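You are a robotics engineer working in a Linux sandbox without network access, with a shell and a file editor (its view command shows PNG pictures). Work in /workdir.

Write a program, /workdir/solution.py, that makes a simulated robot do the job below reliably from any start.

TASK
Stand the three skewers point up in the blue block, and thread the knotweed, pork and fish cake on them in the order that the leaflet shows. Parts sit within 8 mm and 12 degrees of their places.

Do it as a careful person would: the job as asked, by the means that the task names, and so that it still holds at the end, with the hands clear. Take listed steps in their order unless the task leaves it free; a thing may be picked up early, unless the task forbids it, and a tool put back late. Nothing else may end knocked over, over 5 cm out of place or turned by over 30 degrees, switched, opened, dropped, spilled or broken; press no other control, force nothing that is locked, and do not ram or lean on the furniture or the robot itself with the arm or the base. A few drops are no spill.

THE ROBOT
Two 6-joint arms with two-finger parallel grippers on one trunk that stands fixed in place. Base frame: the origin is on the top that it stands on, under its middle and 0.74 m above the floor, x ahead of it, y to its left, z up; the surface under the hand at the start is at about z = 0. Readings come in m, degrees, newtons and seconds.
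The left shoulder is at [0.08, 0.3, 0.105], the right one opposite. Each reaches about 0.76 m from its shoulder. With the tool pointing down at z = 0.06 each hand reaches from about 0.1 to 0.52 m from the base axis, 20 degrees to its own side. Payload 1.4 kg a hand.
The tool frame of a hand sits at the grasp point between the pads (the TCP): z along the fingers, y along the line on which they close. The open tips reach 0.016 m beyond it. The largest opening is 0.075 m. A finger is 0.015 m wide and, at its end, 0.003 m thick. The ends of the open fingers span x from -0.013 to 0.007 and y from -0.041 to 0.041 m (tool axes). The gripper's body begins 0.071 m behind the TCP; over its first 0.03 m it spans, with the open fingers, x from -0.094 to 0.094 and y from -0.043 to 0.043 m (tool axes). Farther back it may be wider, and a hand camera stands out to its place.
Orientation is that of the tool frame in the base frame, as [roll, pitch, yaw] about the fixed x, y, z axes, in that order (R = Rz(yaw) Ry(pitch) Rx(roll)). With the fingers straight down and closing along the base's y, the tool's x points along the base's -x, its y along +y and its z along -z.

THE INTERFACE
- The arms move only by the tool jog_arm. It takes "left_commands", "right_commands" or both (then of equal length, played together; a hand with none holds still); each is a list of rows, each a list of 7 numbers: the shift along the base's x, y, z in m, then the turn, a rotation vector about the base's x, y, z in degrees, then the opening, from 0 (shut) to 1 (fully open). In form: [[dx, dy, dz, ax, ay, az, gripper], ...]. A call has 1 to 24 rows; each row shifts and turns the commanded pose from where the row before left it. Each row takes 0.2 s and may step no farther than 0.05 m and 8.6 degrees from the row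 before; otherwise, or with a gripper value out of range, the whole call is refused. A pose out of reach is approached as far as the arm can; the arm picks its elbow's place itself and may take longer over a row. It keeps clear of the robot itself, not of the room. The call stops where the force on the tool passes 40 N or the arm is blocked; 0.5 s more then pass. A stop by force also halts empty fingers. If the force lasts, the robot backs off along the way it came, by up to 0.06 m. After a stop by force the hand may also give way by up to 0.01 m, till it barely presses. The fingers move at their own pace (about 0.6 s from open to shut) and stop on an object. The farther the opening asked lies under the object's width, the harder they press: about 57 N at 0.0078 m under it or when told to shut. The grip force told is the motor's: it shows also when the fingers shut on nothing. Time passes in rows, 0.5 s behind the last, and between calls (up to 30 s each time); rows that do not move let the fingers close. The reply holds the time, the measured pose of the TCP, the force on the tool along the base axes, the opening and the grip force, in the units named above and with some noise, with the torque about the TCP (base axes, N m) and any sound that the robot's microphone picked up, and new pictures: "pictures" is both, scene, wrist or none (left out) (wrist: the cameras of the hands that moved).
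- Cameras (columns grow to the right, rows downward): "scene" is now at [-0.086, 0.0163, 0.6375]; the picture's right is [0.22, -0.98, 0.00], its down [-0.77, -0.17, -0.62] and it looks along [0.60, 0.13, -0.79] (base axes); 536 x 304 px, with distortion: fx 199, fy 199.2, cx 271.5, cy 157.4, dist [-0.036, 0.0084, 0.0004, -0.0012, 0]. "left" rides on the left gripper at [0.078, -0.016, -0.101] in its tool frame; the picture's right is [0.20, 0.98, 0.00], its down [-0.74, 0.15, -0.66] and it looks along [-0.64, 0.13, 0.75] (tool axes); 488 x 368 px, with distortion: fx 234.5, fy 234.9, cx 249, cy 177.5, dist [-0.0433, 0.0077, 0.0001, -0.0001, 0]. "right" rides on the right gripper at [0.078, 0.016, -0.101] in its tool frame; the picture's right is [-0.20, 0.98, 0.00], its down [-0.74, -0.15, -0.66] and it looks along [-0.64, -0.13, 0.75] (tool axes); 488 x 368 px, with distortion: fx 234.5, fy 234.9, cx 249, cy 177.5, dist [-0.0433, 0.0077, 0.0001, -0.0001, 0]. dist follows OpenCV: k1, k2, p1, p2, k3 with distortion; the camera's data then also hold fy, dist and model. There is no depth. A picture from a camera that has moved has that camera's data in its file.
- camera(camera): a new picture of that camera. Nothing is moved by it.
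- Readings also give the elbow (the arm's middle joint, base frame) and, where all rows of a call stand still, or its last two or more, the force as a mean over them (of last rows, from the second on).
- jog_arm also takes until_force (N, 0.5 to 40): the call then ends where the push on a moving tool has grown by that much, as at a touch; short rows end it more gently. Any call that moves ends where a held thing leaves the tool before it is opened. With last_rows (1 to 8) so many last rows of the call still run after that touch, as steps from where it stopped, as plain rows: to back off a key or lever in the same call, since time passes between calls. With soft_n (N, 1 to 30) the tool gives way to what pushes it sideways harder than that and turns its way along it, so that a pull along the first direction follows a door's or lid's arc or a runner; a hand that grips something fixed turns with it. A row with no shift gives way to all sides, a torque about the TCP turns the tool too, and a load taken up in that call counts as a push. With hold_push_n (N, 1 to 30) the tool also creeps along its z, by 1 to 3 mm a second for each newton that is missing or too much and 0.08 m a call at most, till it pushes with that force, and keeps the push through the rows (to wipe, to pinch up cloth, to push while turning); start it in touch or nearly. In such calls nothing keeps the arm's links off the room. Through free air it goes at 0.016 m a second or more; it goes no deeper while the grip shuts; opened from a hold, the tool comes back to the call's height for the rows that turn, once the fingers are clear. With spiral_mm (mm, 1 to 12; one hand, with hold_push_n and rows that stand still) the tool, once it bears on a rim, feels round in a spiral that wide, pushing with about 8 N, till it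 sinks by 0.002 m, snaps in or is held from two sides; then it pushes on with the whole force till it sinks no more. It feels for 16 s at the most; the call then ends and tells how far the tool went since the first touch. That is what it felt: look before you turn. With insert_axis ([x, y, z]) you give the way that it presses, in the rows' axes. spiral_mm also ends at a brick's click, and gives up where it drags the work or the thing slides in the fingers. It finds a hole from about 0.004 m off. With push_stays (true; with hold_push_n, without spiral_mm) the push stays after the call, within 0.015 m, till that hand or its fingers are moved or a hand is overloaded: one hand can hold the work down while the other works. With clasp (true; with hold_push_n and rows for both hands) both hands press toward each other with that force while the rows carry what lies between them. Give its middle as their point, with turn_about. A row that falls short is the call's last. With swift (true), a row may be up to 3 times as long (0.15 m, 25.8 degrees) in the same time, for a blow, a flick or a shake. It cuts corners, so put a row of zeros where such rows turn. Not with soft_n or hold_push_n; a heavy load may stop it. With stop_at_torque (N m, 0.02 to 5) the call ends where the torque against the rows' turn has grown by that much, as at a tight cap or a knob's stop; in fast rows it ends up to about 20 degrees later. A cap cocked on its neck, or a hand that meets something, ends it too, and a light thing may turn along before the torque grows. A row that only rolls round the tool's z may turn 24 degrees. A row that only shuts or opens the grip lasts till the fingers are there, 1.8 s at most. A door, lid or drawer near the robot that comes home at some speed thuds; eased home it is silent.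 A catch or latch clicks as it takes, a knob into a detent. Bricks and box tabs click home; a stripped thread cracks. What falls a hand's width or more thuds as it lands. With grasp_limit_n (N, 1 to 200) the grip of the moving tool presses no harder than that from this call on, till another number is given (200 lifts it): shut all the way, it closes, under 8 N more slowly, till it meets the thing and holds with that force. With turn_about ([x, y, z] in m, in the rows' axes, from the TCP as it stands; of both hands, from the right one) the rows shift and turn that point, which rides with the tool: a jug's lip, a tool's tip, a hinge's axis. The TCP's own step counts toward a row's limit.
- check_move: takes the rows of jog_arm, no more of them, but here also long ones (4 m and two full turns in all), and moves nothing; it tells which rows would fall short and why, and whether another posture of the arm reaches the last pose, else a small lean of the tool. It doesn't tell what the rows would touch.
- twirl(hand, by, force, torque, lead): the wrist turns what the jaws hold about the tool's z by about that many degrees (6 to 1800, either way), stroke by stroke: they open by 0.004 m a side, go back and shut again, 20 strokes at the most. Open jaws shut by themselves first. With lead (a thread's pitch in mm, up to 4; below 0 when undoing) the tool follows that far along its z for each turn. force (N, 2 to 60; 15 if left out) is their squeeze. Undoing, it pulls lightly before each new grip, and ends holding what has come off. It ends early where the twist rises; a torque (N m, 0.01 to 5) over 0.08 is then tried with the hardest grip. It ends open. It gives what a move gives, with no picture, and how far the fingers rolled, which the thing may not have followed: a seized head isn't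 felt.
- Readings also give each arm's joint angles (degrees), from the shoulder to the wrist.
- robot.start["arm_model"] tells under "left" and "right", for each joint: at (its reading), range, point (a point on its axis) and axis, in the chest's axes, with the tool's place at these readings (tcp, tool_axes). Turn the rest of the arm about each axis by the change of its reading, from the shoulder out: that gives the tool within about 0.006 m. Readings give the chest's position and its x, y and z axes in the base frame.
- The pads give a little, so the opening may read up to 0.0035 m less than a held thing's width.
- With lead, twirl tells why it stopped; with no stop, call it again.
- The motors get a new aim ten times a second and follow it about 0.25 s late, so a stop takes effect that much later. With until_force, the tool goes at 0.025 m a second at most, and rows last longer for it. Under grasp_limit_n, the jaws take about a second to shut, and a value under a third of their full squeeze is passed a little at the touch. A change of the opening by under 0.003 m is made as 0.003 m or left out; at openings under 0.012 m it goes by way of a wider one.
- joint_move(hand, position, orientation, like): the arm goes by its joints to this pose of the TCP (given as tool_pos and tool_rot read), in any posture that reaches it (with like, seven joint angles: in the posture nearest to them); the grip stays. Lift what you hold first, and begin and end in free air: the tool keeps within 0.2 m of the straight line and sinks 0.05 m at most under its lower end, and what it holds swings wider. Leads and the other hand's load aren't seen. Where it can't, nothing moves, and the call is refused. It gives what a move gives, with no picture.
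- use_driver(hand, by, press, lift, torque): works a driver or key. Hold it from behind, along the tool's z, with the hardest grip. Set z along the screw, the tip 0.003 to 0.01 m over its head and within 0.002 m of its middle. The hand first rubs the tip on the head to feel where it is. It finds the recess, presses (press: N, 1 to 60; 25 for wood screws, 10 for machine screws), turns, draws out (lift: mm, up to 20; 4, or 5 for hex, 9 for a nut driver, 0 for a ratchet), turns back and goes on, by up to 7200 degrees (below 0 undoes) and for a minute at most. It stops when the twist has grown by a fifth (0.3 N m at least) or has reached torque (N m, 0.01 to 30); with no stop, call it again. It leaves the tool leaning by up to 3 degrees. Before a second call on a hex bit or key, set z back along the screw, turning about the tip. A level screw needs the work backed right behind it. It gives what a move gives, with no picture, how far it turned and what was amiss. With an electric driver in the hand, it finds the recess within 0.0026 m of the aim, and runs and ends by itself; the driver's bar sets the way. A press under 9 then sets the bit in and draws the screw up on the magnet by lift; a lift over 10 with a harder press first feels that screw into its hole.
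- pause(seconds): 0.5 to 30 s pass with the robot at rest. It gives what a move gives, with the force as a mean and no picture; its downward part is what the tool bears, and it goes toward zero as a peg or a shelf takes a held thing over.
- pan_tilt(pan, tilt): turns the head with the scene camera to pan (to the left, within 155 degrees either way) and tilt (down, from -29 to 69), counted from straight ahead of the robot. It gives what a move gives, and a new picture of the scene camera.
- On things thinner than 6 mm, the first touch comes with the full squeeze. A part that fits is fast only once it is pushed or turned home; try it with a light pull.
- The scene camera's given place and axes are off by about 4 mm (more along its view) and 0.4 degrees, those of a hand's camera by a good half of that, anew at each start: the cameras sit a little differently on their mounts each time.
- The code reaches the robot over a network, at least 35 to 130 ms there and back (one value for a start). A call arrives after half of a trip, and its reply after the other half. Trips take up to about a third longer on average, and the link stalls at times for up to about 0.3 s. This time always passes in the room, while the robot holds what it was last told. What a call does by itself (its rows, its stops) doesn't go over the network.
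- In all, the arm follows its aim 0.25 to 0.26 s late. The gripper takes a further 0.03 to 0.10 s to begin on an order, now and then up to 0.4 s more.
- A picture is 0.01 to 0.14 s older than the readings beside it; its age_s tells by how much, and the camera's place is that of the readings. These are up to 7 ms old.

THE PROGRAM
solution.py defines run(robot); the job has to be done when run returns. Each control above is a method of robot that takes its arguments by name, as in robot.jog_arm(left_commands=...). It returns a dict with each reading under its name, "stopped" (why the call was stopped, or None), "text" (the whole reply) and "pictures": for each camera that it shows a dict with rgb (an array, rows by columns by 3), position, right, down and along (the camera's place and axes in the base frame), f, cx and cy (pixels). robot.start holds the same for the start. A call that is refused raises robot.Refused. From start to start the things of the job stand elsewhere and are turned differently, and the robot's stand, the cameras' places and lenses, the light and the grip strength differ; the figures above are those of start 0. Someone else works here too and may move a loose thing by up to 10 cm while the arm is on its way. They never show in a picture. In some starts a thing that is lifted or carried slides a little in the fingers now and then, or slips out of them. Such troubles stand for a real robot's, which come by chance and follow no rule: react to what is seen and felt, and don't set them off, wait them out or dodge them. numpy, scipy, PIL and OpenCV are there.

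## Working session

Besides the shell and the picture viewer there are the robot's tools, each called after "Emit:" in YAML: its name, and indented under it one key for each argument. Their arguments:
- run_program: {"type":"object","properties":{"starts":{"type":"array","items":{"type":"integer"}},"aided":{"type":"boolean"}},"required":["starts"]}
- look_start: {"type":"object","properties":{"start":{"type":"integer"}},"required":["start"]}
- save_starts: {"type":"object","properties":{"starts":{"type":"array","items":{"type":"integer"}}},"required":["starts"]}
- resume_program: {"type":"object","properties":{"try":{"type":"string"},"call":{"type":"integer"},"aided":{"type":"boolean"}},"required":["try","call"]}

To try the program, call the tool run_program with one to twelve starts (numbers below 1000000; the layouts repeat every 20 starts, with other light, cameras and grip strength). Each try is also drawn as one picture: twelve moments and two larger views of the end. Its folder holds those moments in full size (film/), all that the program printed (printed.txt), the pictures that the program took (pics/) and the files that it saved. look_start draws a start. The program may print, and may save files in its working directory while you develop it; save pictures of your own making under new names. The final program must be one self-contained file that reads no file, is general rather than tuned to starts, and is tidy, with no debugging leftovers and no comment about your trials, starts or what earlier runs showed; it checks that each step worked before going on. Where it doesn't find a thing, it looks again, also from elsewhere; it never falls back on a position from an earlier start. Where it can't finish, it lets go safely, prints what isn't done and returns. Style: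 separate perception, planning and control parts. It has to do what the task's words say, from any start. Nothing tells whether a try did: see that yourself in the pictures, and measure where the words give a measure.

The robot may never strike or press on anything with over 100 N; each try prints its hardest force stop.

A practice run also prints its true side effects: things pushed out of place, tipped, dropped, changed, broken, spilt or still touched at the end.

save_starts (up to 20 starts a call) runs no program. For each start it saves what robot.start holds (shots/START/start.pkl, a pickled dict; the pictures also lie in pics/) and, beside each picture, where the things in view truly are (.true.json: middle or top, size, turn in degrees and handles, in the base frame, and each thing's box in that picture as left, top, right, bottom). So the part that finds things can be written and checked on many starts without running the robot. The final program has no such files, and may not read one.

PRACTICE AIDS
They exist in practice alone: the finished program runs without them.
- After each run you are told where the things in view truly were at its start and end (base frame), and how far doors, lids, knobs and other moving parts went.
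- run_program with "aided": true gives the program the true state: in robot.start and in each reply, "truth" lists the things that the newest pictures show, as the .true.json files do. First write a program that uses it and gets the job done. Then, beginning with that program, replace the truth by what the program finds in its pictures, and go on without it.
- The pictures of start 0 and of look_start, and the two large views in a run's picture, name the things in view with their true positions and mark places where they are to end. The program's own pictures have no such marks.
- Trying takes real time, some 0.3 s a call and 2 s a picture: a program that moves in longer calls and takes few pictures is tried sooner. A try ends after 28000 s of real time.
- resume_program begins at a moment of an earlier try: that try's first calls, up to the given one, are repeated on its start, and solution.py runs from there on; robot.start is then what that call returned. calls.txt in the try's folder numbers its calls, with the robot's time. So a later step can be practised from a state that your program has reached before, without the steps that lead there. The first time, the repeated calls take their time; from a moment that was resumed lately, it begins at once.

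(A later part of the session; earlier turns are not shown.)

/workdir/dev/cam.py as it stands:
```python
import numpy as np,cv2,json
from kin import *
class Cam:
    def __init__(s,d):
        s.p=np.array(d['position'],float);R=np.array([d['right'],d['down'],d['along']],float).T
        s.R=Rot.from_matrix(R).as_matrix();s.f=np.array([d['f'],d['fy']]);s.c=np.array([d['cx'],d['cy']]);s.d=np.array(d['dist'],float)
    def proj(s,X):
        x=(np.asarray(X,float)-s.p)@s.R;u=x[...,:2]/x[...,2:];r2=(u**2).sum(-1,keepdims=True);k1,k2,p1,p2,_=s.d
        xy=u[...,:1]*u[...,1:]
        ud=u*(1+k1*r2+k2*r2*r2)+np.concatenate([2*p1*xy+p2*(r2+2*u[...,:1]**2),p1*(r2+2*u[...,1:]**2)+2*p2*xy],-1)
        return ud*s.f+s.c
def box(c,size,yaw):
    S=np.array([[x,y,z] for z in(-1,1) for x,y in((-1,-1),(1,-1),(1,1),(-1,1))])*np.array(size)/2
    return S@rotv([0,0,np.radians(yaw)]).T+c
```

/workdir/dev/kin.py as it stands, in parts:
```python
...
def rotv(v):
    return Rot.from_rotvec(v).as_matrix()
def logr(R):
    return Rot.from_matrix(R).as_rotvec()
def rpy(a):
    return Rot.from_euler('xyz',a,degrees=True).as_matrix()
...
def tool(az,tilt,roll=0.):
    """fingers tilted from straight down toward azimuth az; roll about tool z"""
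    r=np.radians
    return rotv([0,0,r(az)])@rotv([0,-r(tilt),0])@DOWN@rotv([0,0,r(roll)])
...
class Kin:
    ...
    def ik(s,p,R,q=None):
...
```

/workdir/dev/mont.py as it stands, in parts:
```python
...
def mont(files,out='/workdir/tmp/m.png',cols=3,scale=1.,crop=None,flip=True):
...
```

View /workdir/tmp/m.png

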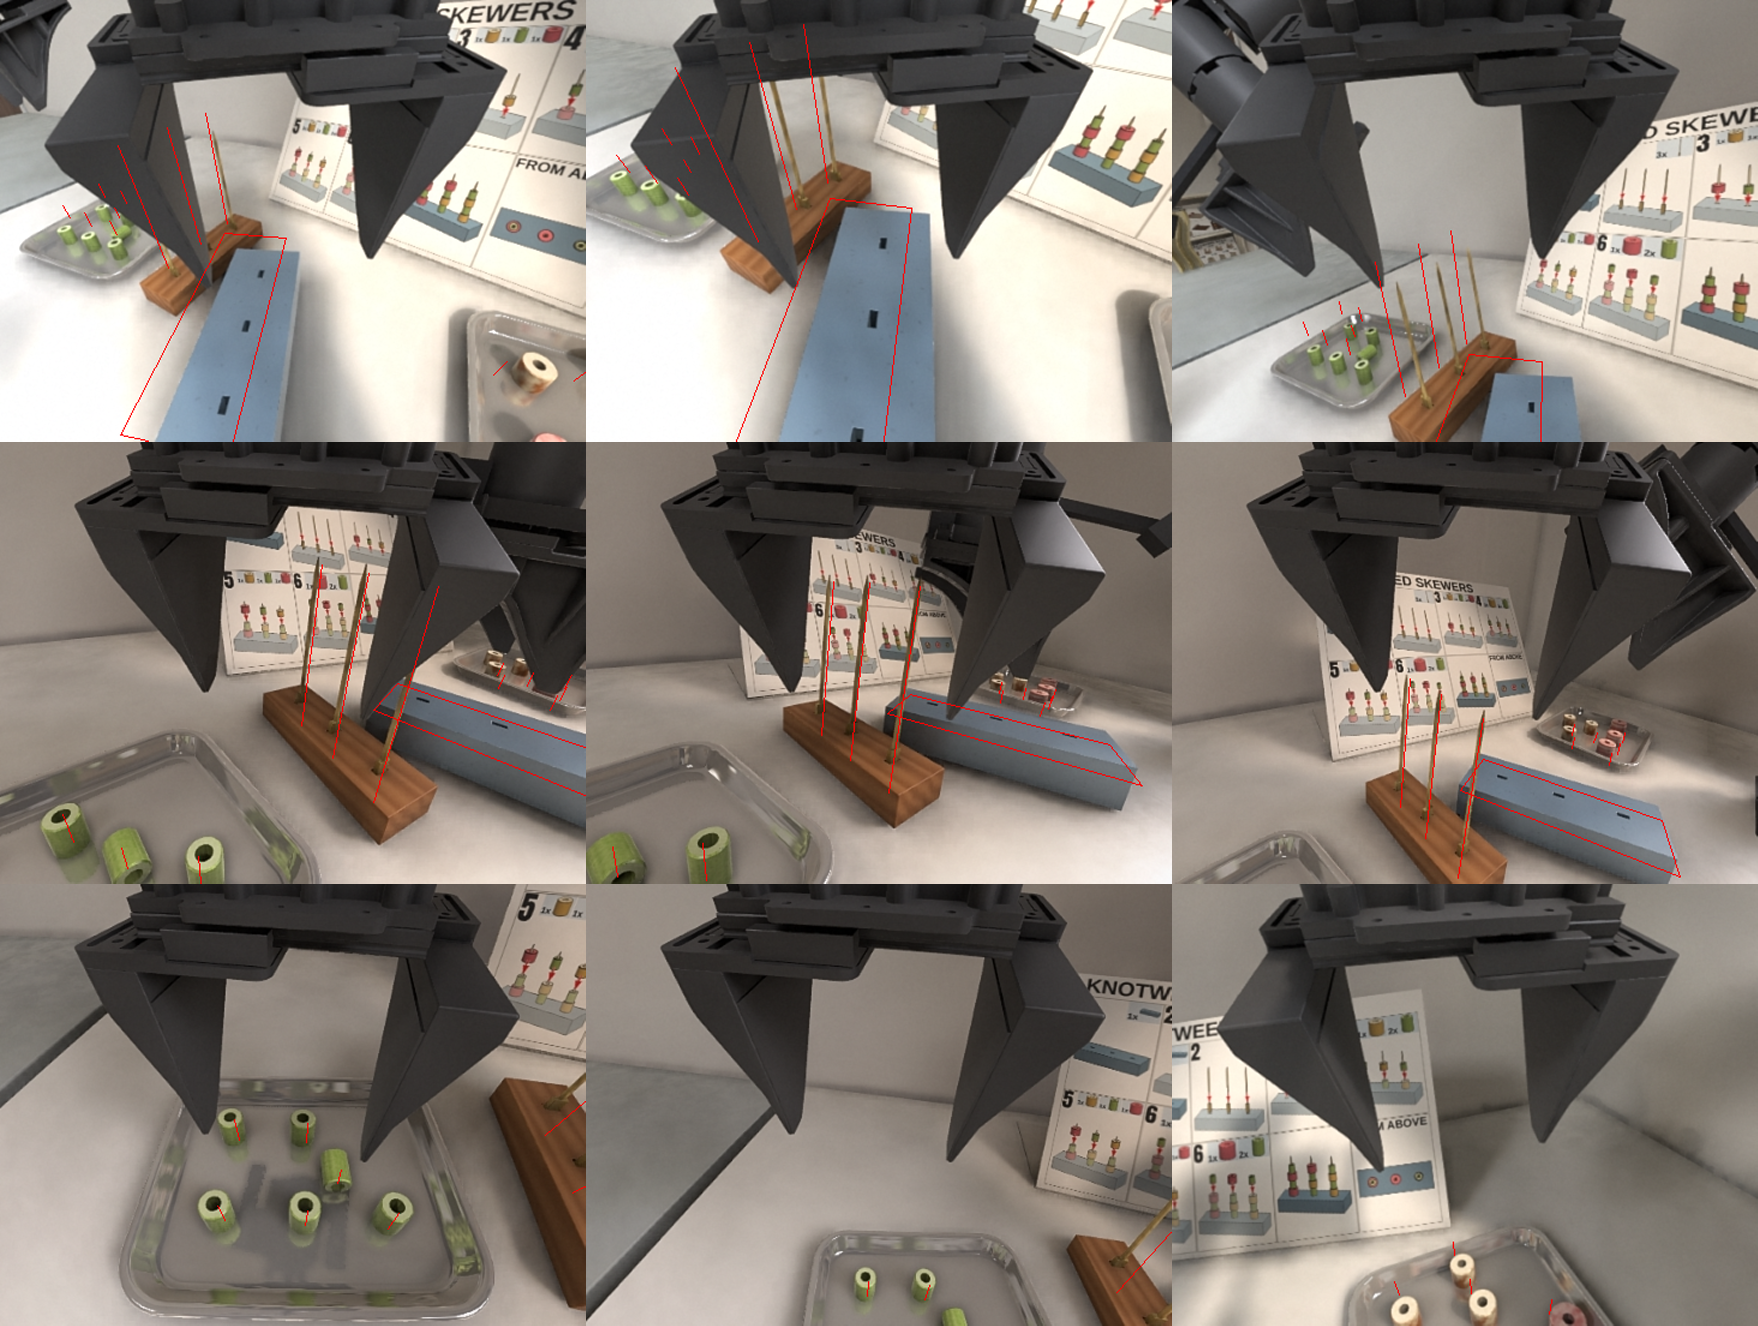

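```bash
cd /workdir; cat > dev/xbase.py <<'EOF'
import os,pickle,time,sys
sys.path.insert(0,'/workdir/dev')
from kin import *
np.set_printoptions(precision=4,suppress=True,linewidth=200)
LOG=[]
class Arm:
    def __init__(s,robot,side):
        s.robot=robot;s.side=side;s.upd(robot.start);s.g=1.;s.k=Kin(robot.start,side)
    def upd(s,r):
        s.r=r;s.p=np.array(r[s.side+'_tool_pos']);s.R=rpy(r[s.side+'_tool_rot']);s.q=np.array(r[s.side+'_joint angles'])
    def go(s,p,R,g=None,pictures=None,hold=0,step=0.03,**kw):
        if g is not None: s.g=g
        p=np.array(p,float)
        d=p-s.p;w=np.degrees(logr(R@s.R.T))
        n=int(max(1,np.ceil(np.linalg.norm(d)/step),np.ceil(np.linalg.norm(w)/8)))
        rows=[[*(d/n),*(w/n),s.g]]*n+[[0,0,0,0,0,0,s.g]]*hold
        if pictures: kw['pictures']=pictures
        r=s.robot.jog_arm(**{s.side+'_commands':[[float(x) for x in q] for q in rows]},**kw)
        s.upd(r);LOG.append(r)
        print(s.side,'t',r['time_s'],'err',(s.p-p)*1000,np.degrees(logr(s.R@R.T)),r['stopped'],r[s.side+'_wrist_force'],s.q,r[s.side+'_opening'])
        return r
def snap(robot,c):
    r=robot.camera(camera=c);LOG.append(r);return r
def dump(robot):
    pickle.dump([robot.start]+LOG,open('log.pkl','wb'))
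EOF
cat > solution.py <<'EOF'
import sys
sys.path.insert(0,'/workdir/dev')
from xbase import *
def run(robot):
    L=Arm(robot,'left');Rr=Arm(robot,'right')
    L.go([0.32,0.3,0.26],tool(0,40));Rr.go([0.32,-0.3,0.26],tool(0,40))
    Rr.go([0.20,-0.13,0.36],tool(72,62))
    for g in (1,0.2):
      for roll in (-90,-60,-30,0,30,60,90):
        L.go([0.33,0.10,0.25],tool(-30,25,roll),g=g,hold=2)
        r=snap(robot,'right')
    print(r.keys())
    L.go([0.33,0.10,0.25],tool(-30,25,0),g=1,hold=2)
    for g in (1,0.75,0.5,0.25,0):
        Rr.go([0.20,-0.2,0.30],tool(30,50),g=g,hold=3,pictures='wrist')
    dump(robot)
EOF
```

```text
(no output)
```

Emit:
run_program:
  starts: [8]

```text
start 8: the program crashed; ended at 22 s after 18 calls; force stops 0; side effects: none; picture: runs/004_start8/film.png
truly, at the start (base frame, m): blue skewer block middle [0.333, -0.045, 0.02], turned -37.0 degrees; bamboo skewer middle [0.295, 0.099, 0.081], turned -91.0 degrees; bamboo skewer middle [0.345, 0.098, 0.081], turned -91.0 degrees; bamboo skewer middle [0.395, 0.097, 0.081], turned -91.0 degrees; pork roll middle [0.278, -0.248, 0.012], turned -90.0 degrees; knotweed ring middle [0.278, 0.317, 0.013], turned -90.0 degrees; pork roll middle [0.278, -0.3, 0.012], turned -90.0 degrees; knotweed ring middle [0.28, 0.279, 0.01], turned 71.0 degrees; knotweed ring middle [0.302, 0.232, 0.01], turned 58.0 degrees; fish cake ring middle [0.342, -0.248, 0.012], turned -90.0 degrees; knotweed ring middle [0.342, 0.317, 0.013], turned -90.0 degrees; pork roll middle [0.278, -0.352, 0.012], turned -90.0 degrees; fish cake ring middle [0.342, -0.3, 0.012], turned -90.0 degrees; knotweed ring middle [0.357, 0.272, 0.01], turned -22.0 degrees; fish cake ring middle [0.367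, -0.343, 0.012], turned 176.0 degrees; knotweed ring middle [0.342, 0.213, 0.013], turned -90.0 degrees
truly, at the end (base frame, m): blue skewer block middle [0.333, -0.045, 0.02], turned -37.0 degrees; bamboo skewer middle [0.295, 0.099, 0.081], turned -91.0 degrees; bamboo skewer middle [0.345, 0.098, 0.081], turned -91.0 degrees; bamboo skewer middle [0.395, 0.097, 0.081], turned -91.0 degrees; pork roll middle [0.278, -0.248, 0.012], turned -90.0 degrees; knotweed ring middle [0.278, 0.317, 0.013], turned -90.0 degrees; pork roll middle [0.278, -0.3, 0.012], turned -90.0 degrees; knotweed ring middle [0.28, 0.279, 0.01], turned 71.0 degrees; knotweed ring middle [0.302, 0.232, 0.01], turned 58.0 degrees; fish cake ring middle [0.342, -0.248, 0.012], turned -90.0 degrees; knotweed ring middle [0.342, 0.317, 0.013], turned -90.0 degrees; pork roll middle [0.278, -0.352, 0.012], turned -90.0 degrees; fish cake ring middle [0.342, -0.3, 0.012], turned -90.0 degrees; knotweed ring middle [0.357, 0.272, 0.01], turned -22.0 degrees; fish cake ring middle [0.367, -0.343, 0.012], turned 176.0 degrees; knotweed ring middle [0.342, 0.213, 0.013], turned -90.0 degrees
left t 1.8 err [ 1.8 -1.9  0. ] [ 0.  -0.1  0. ] None [-1.1, -0.3, -3.0] [  0.5 -22.2   0.   96.9  65.2  90.3   0.4] 0.075
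right t 3.6 err [-1.9  0.1  1.7] [ 0.1532 -0.0001  0.0286] None [-0.7, -0.9, -1.3] [ -0.1 -22.6   0.   96.6  66.1  89.9   0. ] 0.075
right t 6.3 err [ 1.3 -3.  -3.3] [-0.095   0.0312 -0.4   ] None [0.1, -0.7, -1.5] [ 25.2 -30.8   0.   86.5  72.1  50.3 -26.4] 0.075
left t 9.2 err [-1.4  5.4  0.9] [ 0.1867  0.123  -0.0998] None [0.2, 0.4, 0.7] [27.8 -4.8  0.  85.  75.  89.1 87.9] 0.075
left t 11.2 err [ 0. -3.  0.] [-0.4695  0.1744  0.0568] None [-0.7, 1.0, -1.4] [30.3  1.1  0.  77.4 76.3 89.7 60.6] 0.075
left t 13.3 err [ 0.1  0.8 -0.2] [ 0.0326 -0.2298  0.0103] None [-0.2, 0.3, -0.8] [33.1  4.7  0.  71.8 78.3 91.5 32.8] 0.075
left t 15.3 err [ 0.3 -0.7  0.2] [-0.1072  0.1772  0.0156] None [0.1, 0.4, -0.4] [37.1  7.4  0.  67.9 79.9 92.8  6.6] 0.075
left t 17.3 err [ 0.  -1.1 -1.1] [-0.0789  0.2994  0.1801] None [0.3, 0.7, 0.2] [ 41.5   6.8   0.   69.6  79.3  94.7 -19.3] 0.075
left t 19.3 err [ 0.9  0.7 -0.3] [-0.0096 -0.2045 -0.0769] None [0.4, -0.7, 0.2] [ 44.9   3.2   0.   75.2  77.1  96.4 -46.6] 0.075
left t 21.4 err [-1.2  0.2  0.1] [-0.1729  0.1005 -0.3   ] None [0.5, 0.5, -1.7] [ 47.3  -1.6   0.   82.1  75.4  97.  -74.4] 0.075
Traceback (most recent call last):
  File "solution.py", line 10, in run
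    L.go([0.33,0.10,0.25],tool(-30,25,roll),g=g,hold=2)
    ~~~~^^^^^^^^^^^^^^^^^^^^^^^^^^^^^^^^^^^^^^^^^^^^^^^
  File "/workdir/dev/xbase.py", line 18, in go
    r=s.robot.jog_arm(**{s.side+'_commands':[[float(x) for x in q] for q in rows]},**kw)
Refused: the rows must be a list of 1 to 24 entries
```

```bash
cd /workdir/runs/004_start8/pics; ls *.png; python3 /workdir/dev/mont.py $(ls *right.png | tail -7) -c 4 -s 1
```

```text
000_left.png
000_right.png
000_scene.png
006_right.png
008_right.png
011_right.png
013_right.png
016_right.png
018_right.png
020_right.png
```

View /workdir/tmp/m.png

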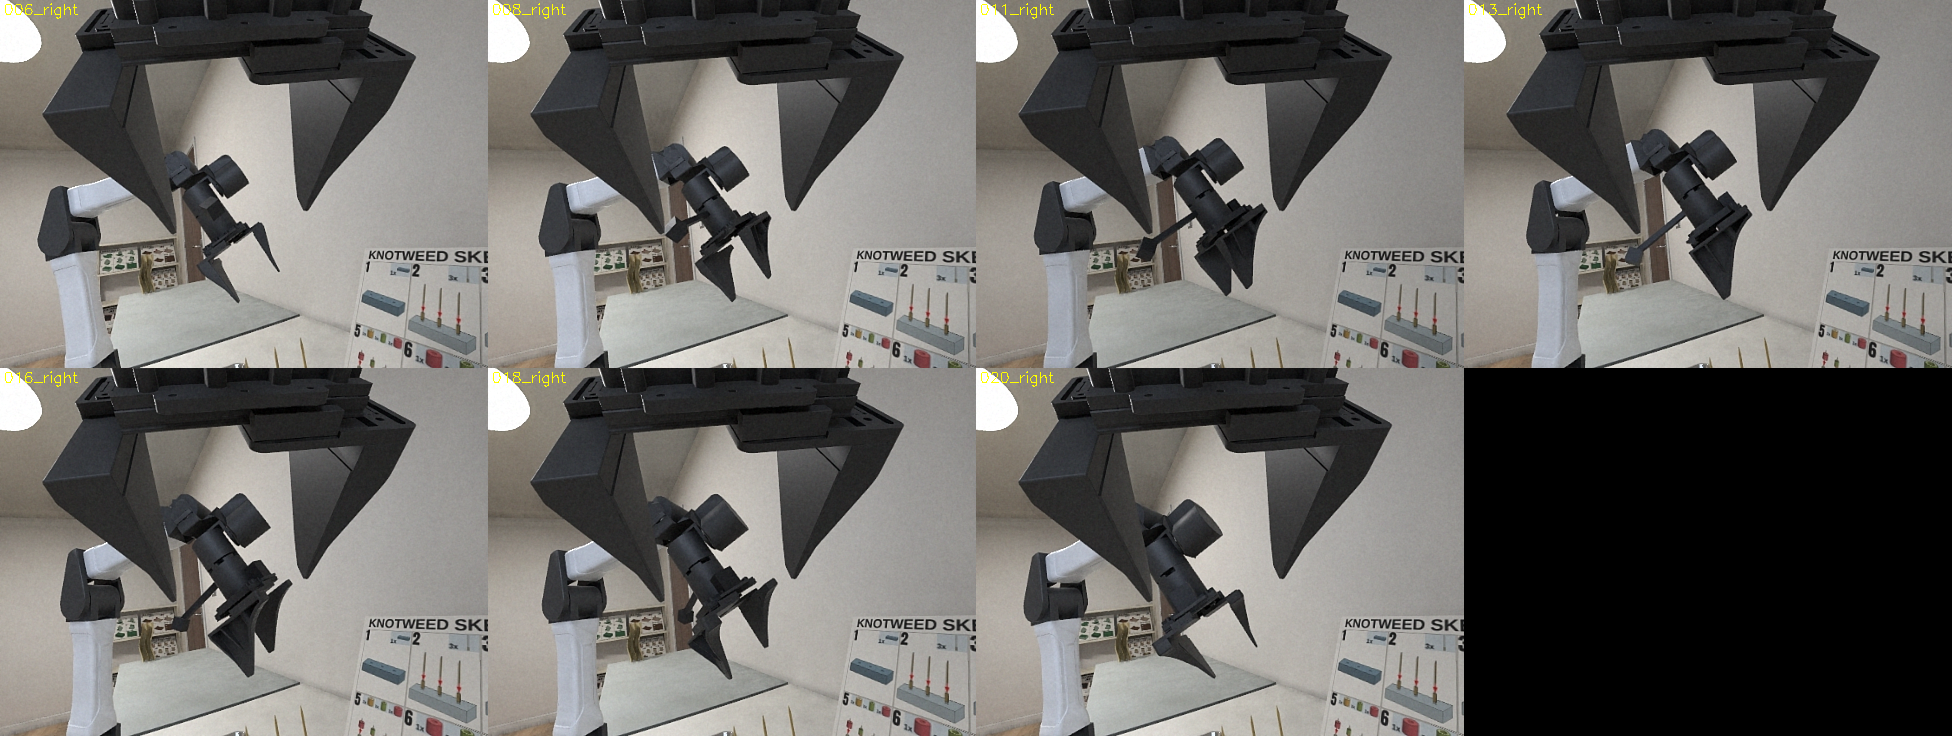

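```bash
cd /workdir/runs/004_start8/pics; python3 /workdir/dev/mont.py 013_right.png 020_right.png 006_right.png 011_right.png -c 2 -s 4.5 --crop 180 55 380 245; grep '^left\|^right' ../printed.txt | head -3
```

```text
left t 1.8 err [ 1.8 -1.9  0. ] [ 0.  -0.1  0. ] None [-1.1, -0.3, -3.0] [  0.5 -22.2   0.   96.9  65.2  90.3   0.4] 0.075
right t 3.6 err [-1.9  0.1  1.7] [ 0.1532 -0.0001  0.0286] None [-0.7, -0.9, -1.3] [ -0.1 -22.6   0.   96.6  66.1  89.9   0. ] 0.075
right t 6.3 err [ 1.3 -3.  -3.3] [-0.095   0.0312 -0.4   ] None [0.1, -0.7, -1.5] [ 25.2 -30.8   0.   86.5  72.1  50.3 -26.4] 0.075
```

View /workdir/tmp/m.png

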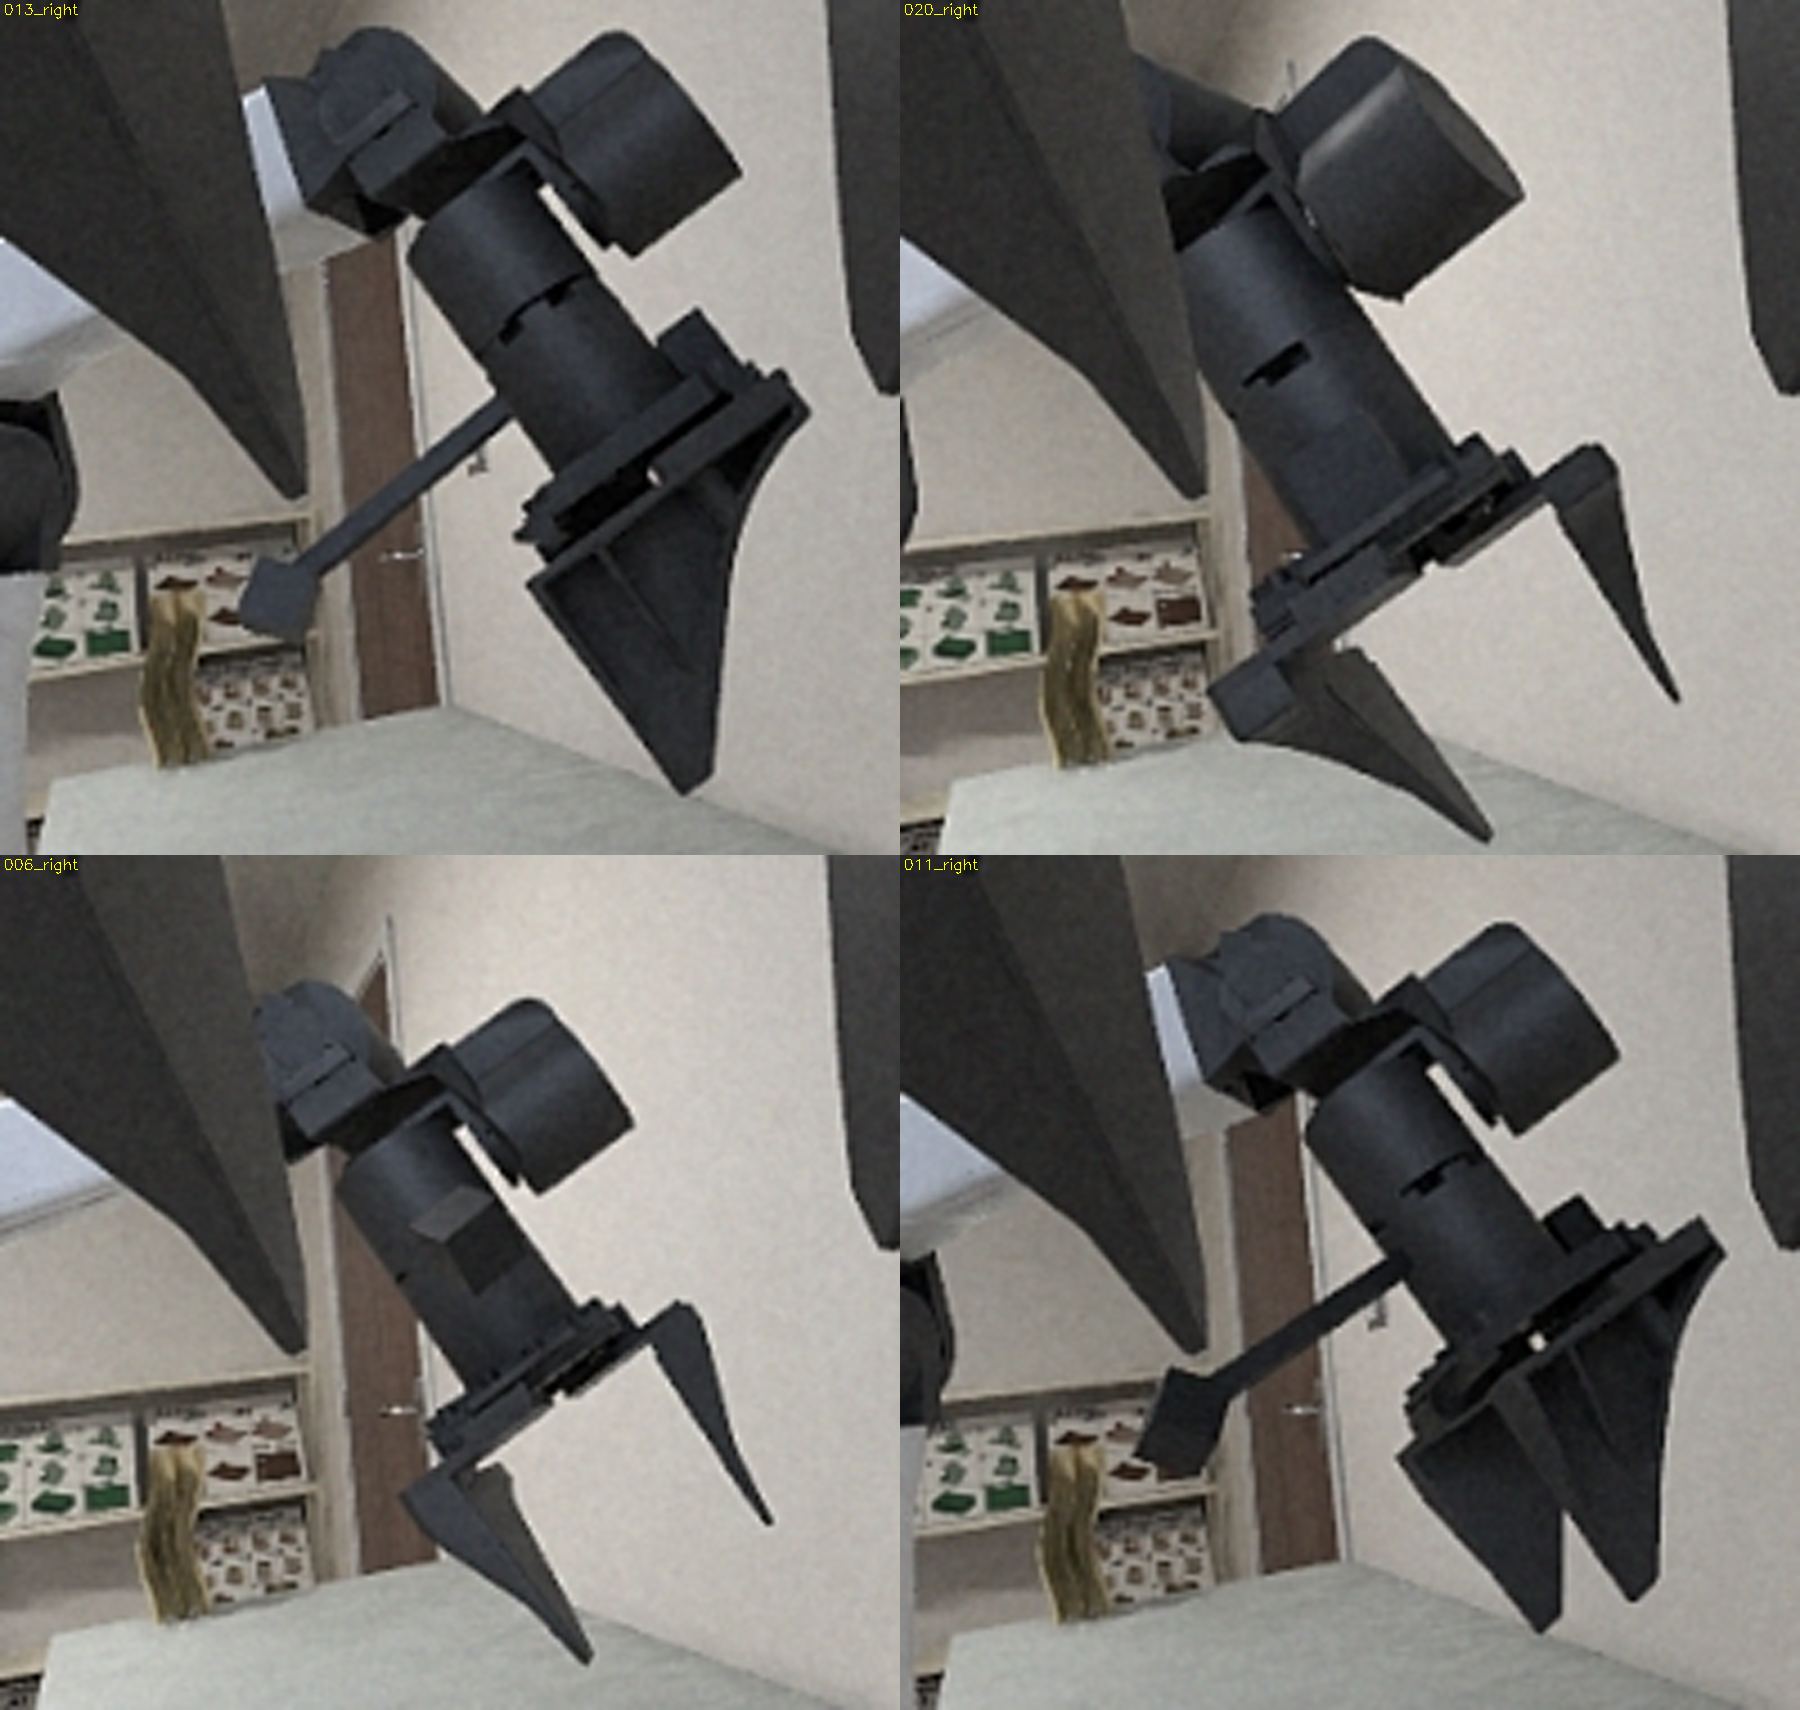

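```bash
cd /workdir; python3 -c "
import json,glob
for i in range(20):
    seen=set()
    for c in ['scene','left','right']:
        for t in json.load(open(f'shots/{i}/pics/000_{c}.true.json'))['things']:
            if any(w in t['name'] for w in ('leaflet','tray','holder')) and t['name'] not in seen:
                seen.add(t['name']);print(i,c,t)
"; cat shots/3/pics/000_left.true.json; echo;  cat shots/3/pics/000_right.true.json
```

```text
1 scene {'name': 'skewer holder', 'centre': [0.319, 0.206, 0.013], 'size': [0.05, 0.16, 0.026], 'yaw': -91.0, 'tilt': 0, 'foot_top_z': [0.0, 0.026], 'box': [218, 172, 247, 218]}
3 scene {'name': 'skewer holder', 'centre': [0.289, 0.209, 0.013], 'size': [0.05, 0.16, 0.026], 'yaw': -93.0, 'tilt': 0, 'foot_top_z': [0.0, 0.026], 'box': [235, 144, 271, 194]}
4 scene {'name': 'pork roll tray', 'centre': [0.26, -0.35, 0.009], 'size': [0.2, 0.17, 0.018], 'yaw': -90.0, 'tilt': 0, 'foot_top_z': [0.0, 0.018], 'box': [313, 117, 369, 178]}
14 scene {'name': 'skewer holder', 'centre': [0.266, 0.216, 0.013], 'size': [0.05, 0.16, 0.026], 'yaw': -86.0, 'tilt': 0, 'foot_top_z': [0.0, 0.026], 'box': [215, 137, 247, 190]}
15 scene {'name': 'skewer holder', 'centre': [0.254, 0.272, 0.013], 'size': [0.05, 0.16, 0.026], 'yaw': -92.0, 'tilt': 0, 'foot_top_z': [0.0, 0.026], 'box': [171, 122, 201, 173]}
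15 scene {'name': 'knotweed ring tray', 'centre': [0.26, 0.415, 0.009], 'size': [0.2, 0.17, 0.018], 'yaw': -90.0, 'tilt': 0, 'foot_top_z': [0.0, 0.018], 'box': [102, 119, 178, 168]}
15 scene {'name': 'skewer leaflet', 'centre': [0.5, 0.091, 0.133], 'size': [0.42, 0.193, 0.265], 'yaw': -90.0, 'tilt': 0, 'foot_top_z': [0.0, 0.265], 'box': [173, 2, 329, 113]}
16 scene {'name': 'skewer holder', 'centre': [0.334, 0.203, 0.013], 'size': [0.05, 0.16, 0.026], 'yaw': -88.0, 'tilt': 0, 'foot_top_z': [0.0, 0.026], 'box': [220, 115, 242, 155]}
17 scene {'name': 'pork roll tray', 'centre': [0.228, -0.238, 0.009], 'size': [0.2, 0.17, 0.018], 'yaw': -88.0, 'tilt': 0, 'foot_top_z': [0.0, 0.018], 'box': [328, 165, 406, 221]}
{"time_s": 0.0, "things": [{"name": "blue skewer block", "centre": [0.261, 0.009, 0.02], "size": [0.2, 0.072, 0.04], "yaw": -14.0, "tilt": 0, "foot_top_z": [0.0, 0.04]}, {"name": "bamboo skewer", "centre": [0.236, 0.212, 0.081], "size": [0.01, 0.004, 0.15], "yaw": -93.0, "tilt": 2, "foot_top_z": [0.006, 0.156]}, {"name": "bamboo skewer", "centre": [0.286, 0.209, 0.081], "size": [0.01, 0.004, 0.15], "yaw": -93.0, "tilt": 2, "foot_top_z": [0.006, 0.156]}, {"name": "bamboo skewer", "centre": [0.336, 0.207, 0.081], "size": [0.01, 0.004, 0.15], "yaw": -93.0, "tilt": 2, "foot_top_z": [0.006, 0.156], "box": [17, -17, 127, -3]}, {"name": "pork roll", "centre": [0.228, -0.148, 0.012], "size": [0.027, 0.027, 0.022], "yaw": -90.0, "tilt": 0, "foot_top_z": [0.001, 0.023]}, {"name": "pork roll", "centre": [0.228, -0.2, 0.012], "size": [0.027, 0.027, 0.022], "yaw": -90.0, "tilt": 0, "foot_top_z": [0.001, 0.023]}, {"name": "knotweed ring", "centre": [0.228, 0.365, 0.013], "size": [0.018, 0.018, 0.024], "yaw": -90.0, "tilt": 0, "foot_top_z": [0.001, 0.025]}, {"name": "knotweed ring",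 "centre": [0.228, 0.313, 0.013], "size": [0.018, 0.018, 0.024], "yaw": -90.0, "tilt": 0, "foot_top_z": [0.001, 0.025]}, {"name": "fish cake ring", "centre": [0.292, -0.148, 0.012], "size": [0.023, 0.023, 0.022], "yaw": -90.0, "tilt": 0, "foot_top_z": [0.001, 0.023]}, {"name": "knotweed ring", "centre": [0.292, 0.417, 0.013], "size": [0.018, 0.018, 0.024], "yaw": -90.0, "tilt": 0, "foot_top_z": [0.001, 0.025], "box": [412, -16, 461, 6]}, {"name": "pork roll", "centre": [0.228, -0.252, 0.012], "size": [0.027, 0.027, 0.022], "yaw": -90.0, "tilt": 0, "foot_top_z": [0.001, 0.023]}, {"name": "fish cake ring", "centre": [0.292, -0.2, 0.012], "size": [0.023, 0.023, 0.022], "yaw": -90.0, "tilt": 0, "foot_top_z": [0.001, 0.023]}, {"name": "knotweed ring", "centre": [0.292, 0.365, 0.013], "size": [0.018, 0.018, 0.024], "yaw": -90.0, "tilt": 0, "foot_top_z": [0.001, 0.025], "box": [357, -18, 377, -16]}, {"name": "fish cake ring", "centre": [0.267, -0.251, 0.012], "size": [0.023, 0.023, 0.022], "yaw": 89.0, "tilt": 0, "foot_top_z": [0.001, 0.023]}, {"name": "knotweed ring", "centre": [0.314, 0.313, 0.01], "size": [0.018, 0.018, 0.024], "yaw": 83.0, "tilt": 90, "foot_top_z": [0.001, 0.019], "box": [273, -19, 303, 9]}, {"name": "skewer holder", "centre": [0.289, 0.209, 0.013], "size": [0.05, 0.16, 0.026], "yaw": -93.0, "tilt": 0, "foot_top_z": [0.0, 0.026], "box": [74, -18, 168, 51]}]}
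{"time_s": 0.0, "things": [{"name": "blue skewer block", "centre": [0.261, 0.009, 0.02], "size": [0.2, 0.072, 0.04], "yaw": -14.0, "tilt": 0, "foot_top_z": [0.0, 0.04]}, {"name": "bamboo skewer", "centre": [0.236, 0.212, 0.081], "size": [0.01, 0.004, 0.15], "yaw": -93.0, "tilt": 2, "foot_top_z": [0.006, 0.156]}, {"name": "bamboo skewer", "centre": [0.286, 0.209, 0.081], "size": [0.01, 0.004, 0.15], "yaw": -93.0, "tilt": 2, "foot_top_z": [0.006, 0.156]}, {"name": "bamboo skewer", "centre": [0.336, 0.207, 0.081], "size": [0.01, 0.004, 0.15], "yaw": -93.0, "tilt": 2, "foot_top_z": [0.006, 0.156]}, {"name": "pork roll", "centre": [0.228, -0.148, 0.012], "size": [0.027, 0.027, 0.022], "yaw": -90.0, "tilt": 0, "foot_top_z": [0.001, 0.023]}, {"name": "pork roll", "centre": [0.228, -0.2, 0.012], "size": [0.027, 0.027, 0.022], "yaw": -90.0, "tilt": 0, "foot_top_z": [0.001, 0.023]}, {"name": "knotweed ring", "centre": [0.228, 0.365, 0.013], "size": [0.018, 0.018, 0.024], "yaw": -90.0, "tilt": 0, "foot_top_z": [0.001, 0.025]}, {"name": "knotweed ring", "centre": [0.228, 0.313, 0.013], "size": [0.018, 0.018, 0.024], "yaw": -90.0, "tilt": 0, "foot_top_z": [0.001, 0.025]}, {"name": "fish cake ring", "centre": [0.292, -0.148, 0.012], "size": [0.023, 0.023, 0.022], "yaw": -90.0, "tilt": 0, "foot_top_z": [0.001, 0.023]}, {"name": "knotweed ring", "centre": [0.292, 0.417, 0.013], "size": [0.018, 0.018, 0.024], "yaw": -90.0, "tilt": 0, "foot_top_z": [0.001, 0.025]}, {"name": "pork roll", "centre": [0.228, -0.252, 0.012], "size": [0.027, 0.027, 0.022], "yaw": -90.0, "tilt": 0, "foot_top_z": [0.001, 0.023]}, {"name": "fish cake ring", "centre": [0.292, -0.2, 0.012], "size": [0.023, 0.023, 0.022], "yaw": -90.0, "tilt": 0, "foot_top_z": [0.001, 0.023]}, {"name": "knotweed ring", "centre": [0.292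, 0.365, 0.013], "size": [0.018, 0.018, 0.024], "yaw": -90.0, "tilt": 0, "foot_top_z": [0.001, 0.025]}, {"name": "fish cake ring", "centre": [0.267, -0.251, 0.012], "size": [0.023, 0.023, 0.022], "yaw": 89.0, "tilt": 0, "foot_top_z": [0.001, 0.023]}, {"name": "knotweed ring", "centre": [0.314, 0.313, 0.01], "size": [0.018, 0.018, 0.024], "yaw": 83.0, "tilt": 90, "foot_top_z": [0.001, 0.019]}, {"name": "skewer holder", "centre": [0.289, 0.209, 0.013], "size": [0.05, 0.16, 0.026], "yaw": -93.0, "tilt": 0, "foot_top_z": [0.0, 0.026]}]}
```

```bash
cd /workdir/dev; python3 - <<'EOF'
from cam import *
from mont import mont
from scipy.optimize import least_squares
P='../runs/004_start8/pics/'
def px(X,Y): return np.array([379.5-(X+.5)/4.5,244.5-(Y+.5)/4.5])
V={'013_right':(0,[0.3303,0.0993,0.2502]),'020_right':(90,[0.3288,0.1002,0.2501]),'006_right':(-90,[0.3286,0.1054,0.2509]),'011_right':(-30,[0.3301,0.1008,0.2498])}
obs=[('013_right',[0.088,-0.017,-0.112],px(280,598)),('011_right',[0.088,-0.017,-0.112],px(1183-900,1422-855)),('006_right',[0.088,-0.017,-0.112],px(468,1240-855)),
('020_right',[-0.003,0.039,0.016],px(1676-900,702)),('020_right',[-0.003,-0.039,0.016],px(1490-900,840)),
('006_right',[-0.003,-0.039,0.016],px(770,1524-855)),('006_right',[-0.003,0.039,0.016],px(588,1662-855)),
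('011_right',[-0.003,0.039,0.016],px(1550-900,1628-855)),('011_right',[-0.003,-0.039,0.016],px(1643-900,1596-855)),('013_right',[-0.003,-0.039,0.016],px(697,787))]
C={n:Cam(json.load(open(P+n+'.json'))) for n in V}
def W(x,n,X):
    R=tool(-30,25,V[n][0]);return (np.array(X)@R.T)@rotv(x[:3]).T+V[n][1]+x[3:6]
def res(x):
    return np.concatenate([C[n].proj(W(x,n,np.array(X)+(x[6:9] if X[0]>0.05 else 0)))-u for n,X,u in obs]+[x[6:9]*100])
for flip in (0,1):
    s=least_squares(res,np.zeros(9));print(s.x.round(4),s.fun.round(1))
    break
x=s.x
ims=[]
for n,mode in (('013_right','xz'),('020_right','yz')):
    a,b=np.meshgrid(np.arange(-160,121,0.33),np.arange(-260,31,0.33))
    X=np.stack([a,0*a-40,b],-1)/1000 if mode=='xz' else np.stack([0*a-10,a,b],-1)/1000
    u=C[n].proj(W(x,n,X)).astype(np.float32)
    im=cv2.remap(cv2.imread(P+n+'.png'),u[...,0],u[...,1],cv2.INTER_CUBIC)
    im=np.uint8(255*(im/255.)**0.6)
    for k in range(-160,121,20):
        cv2.line(im,(int((k+160)/.33),0),(int((k+160)/.33),2000),(0,0,255),1);cv2.putText(im,str(k),(int((k+160)/.33),12),0,0.4,(0,0,0))
    for k in range(-260,31,20):
        cv2.line(im,(0,int((k+260)/.33)),(2000,int((k+260)/.33)),(0,0,255),1);cv2.putText(im,str(k),(0,int((k+260)/.33)),0,0.4,(0,0,0))
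    ims.append(im)
mont(ims,cols=2)
EOF
```

```text
[-0.0237 -0.0074 -0.0234 -0.0176 -0.0089  0.0206 -0.0068 -0.0064  0.0033] [ 1.2  0.2  0.3  1.1 -0.4 -1.8 -0.9  2.3 -0.5  1.5  0.4 -3.5  0.4 -3.4
 -1.1  1.4  0.1  0.6  0.4  1.5 -0.7 -0.6  0.3]
```

View /workdir/tmp/m.png

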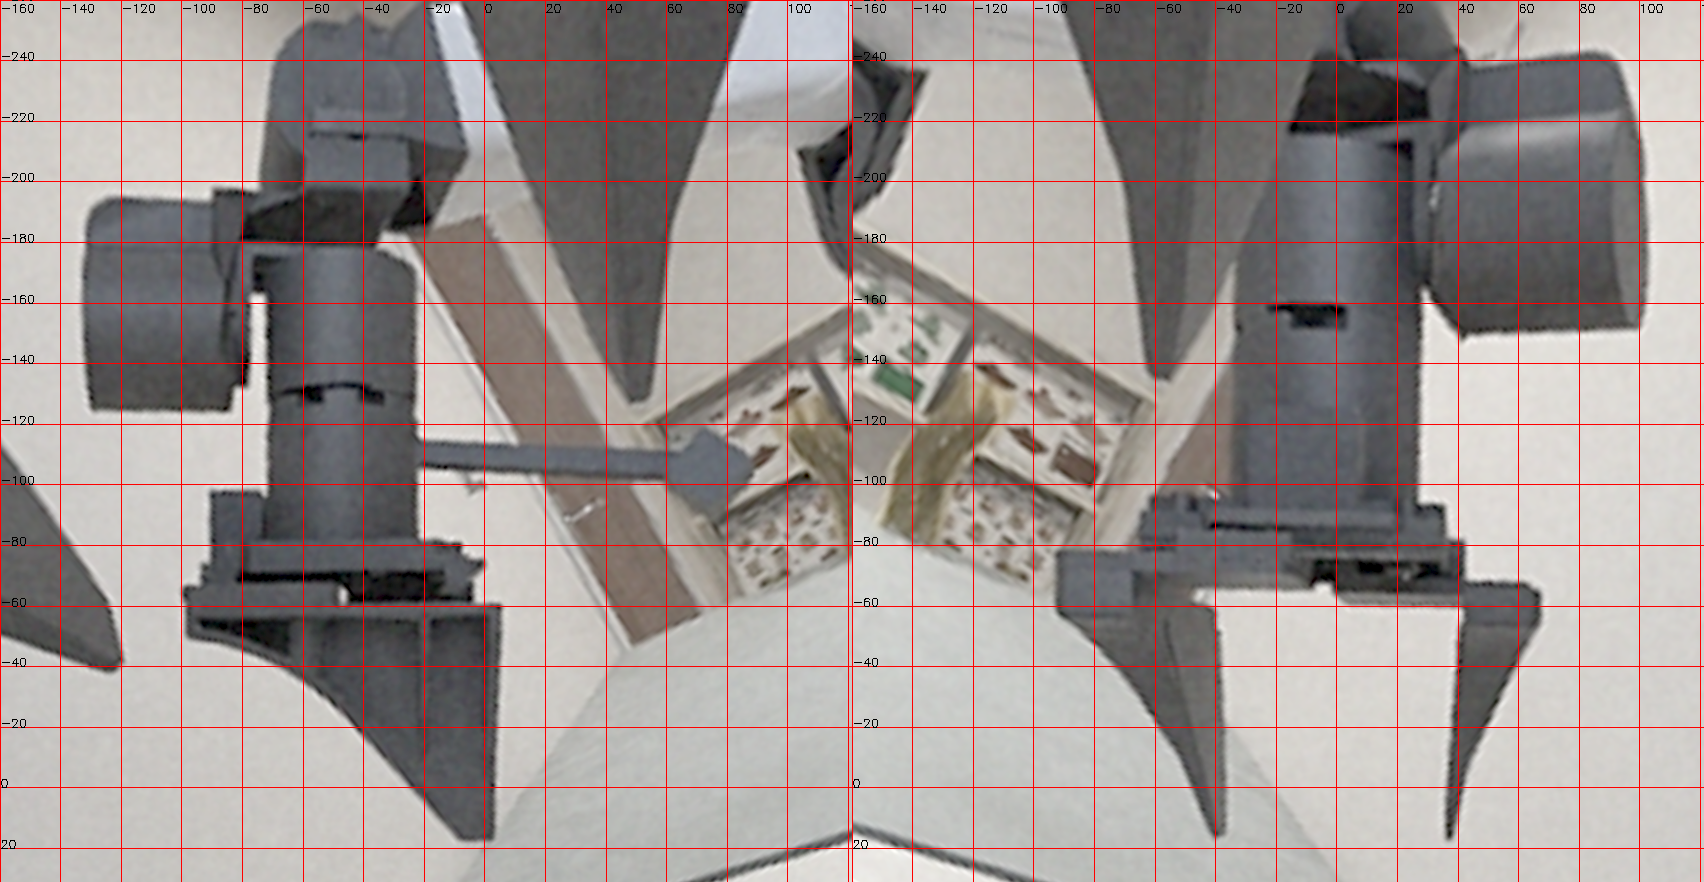

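```bash
cd /workdir; python3 - <<'EOF'
s=open('dev/xbase.py').read()
s=s.replace("""        if pictures: kw['pictures']=pictures
""","""        while len(rows)>24:
            s.robot.jog_arm(**{s.side+'_commands':[[float(x) for x in q] for q in rows[:20]]});rows=rows[20:]
        if pictures: kw['pictures']=pictures
""")
s+='''
def hand_pts(w=0.075):
    P=[]
    for sg in(-1,1):
        for z,x0,t in((.016,-.008,.003),(0,-.022,.006),(-.02,-.04,.012),(-.04,-.065,.02),(-.055,-.095,.025),(-.08,-.095,.025)):
            for x in np.linspace(x0,.006,5):
                P+=[[x,sg*w/2,z],[x,sg*(w/2+t),z]]
    P+=[[x,y,z] for x in np.linspace(-.095,0,5) for y in np.linspace(-.045,.045,5) for z in(-.06,-.1)]
    P+=[[x,0,-.105] for x in np.linspace(0,.1,8)]+[[.085+a,b,-.105+c] for a in(-.018,.018) for b in(-.03,0,.03) for c in(-.018,.018)]
    P+=[[-.135,y,z] for y in(-.03,.03) for z in(-.13,-.2)]
    return np.array(P)
def clearance(p,R,T,w=0.075):
    X=hand_pts(w)@R.T+p;d=[X[:,2].min()-0.025]
    for t in T:
        c=np.array(t['centre'])
        if t['name']=='bamboo skewer':
            d.append(np.hypot(np.linalg.norm(X[:,:2]-c[:2],axis=1),np.maximum(X[:,2]-.158,0)).min()-.01)
        if 'block' in t['name']:
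            q=np.abs((X-c)@rotv([0,0,np.radians(t['yaw'])]))-np.array(t['size'])/2
            d.append(np.linalg.norm(np.maximum(q,0),axis=1).min())
    d.append((0.41+0.4*X[:,2]-X[:,0]).min())
    return min(d)
def path_clear(p0,R0,p1,R1,T,w=0.075):
    w_=logr(R1@R0.T)
    return min(clearance(p0+(p1-p0)*t,rotv(w_*t)@R0,T,w) for t in np.linspace(0,1,15))
'''
open('dev/xbase.py','w').write(s)
EOF
cat > solution.py <<'EOF'
import sys
sys.path.insert(0,'/workdir/dev')
from xbase import *
def run(robot):
    A={s:Arm(robot,s) for s in('left','right')};T=robot.start['truth']
    rng=np.random.default_rng(0)
    for s,sg in(('left',1),('right',-1)):
        A[s].go([0.36,sg*0.34,0.2],tool(0,20));A[s].go([0.2,sg*0.42,0.22],tool(sg*35,25))
    snap(robot,'scene')
    B=np.array([t for t in T if 'block' in t['name']][0]['centre'])+[0,0,.02]
    for s,sg in(('left',1),('right',-1)):
        a=A[s];n=0
        cam=np.array([.078,-sg*.016,-.101])
        for it in range(40000):
            p=np.array([rng.uniform(.1,.42),B[1]+sg*rng.uniform(-.08,.25),rng.uniform(.08,.26)])
            az=np.degrees(np.arctan2(p[1]-sg*.3,p[0]-.06))
            R=tool(az+rng.uniform(-50,50),rng.uniform(-10,45),rng.uniform(-60,60))
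            v=R.T@(B-p)-cam;d=np.linalg.norm(v)
            if d>.33 or v@np.array([-.30,0,.954])/d<np.cos(.2): continue
            if path_clear(a.p,a.R,p,R,T,0.03)<.025: continue
            if a.k.ik(p,R)[1]<4: continue
            a.go(p,R,g=0.3,hold=1,pictures='wrist');n+=1
            if n%6==0:
                for d in([.004,0,0],[-.004,0,0],[0,.004,0],[0,-.004,0])[:4 if n==6 else 0]:
                    a.go(a.p+d,a.R,hold=1,pictures='wrist')
            if n==22: break
        a.go([a.p[0],a.p[1],.25],tool(np.degrees(np.arctan2(a.p[1]-sg*.3,a.p[0]-.06)),35))
        a.go([0.2,sg*0.42,0.24],tool(sg*35,30))
    dump(robot)
EOF
```

```text
(no output)
```

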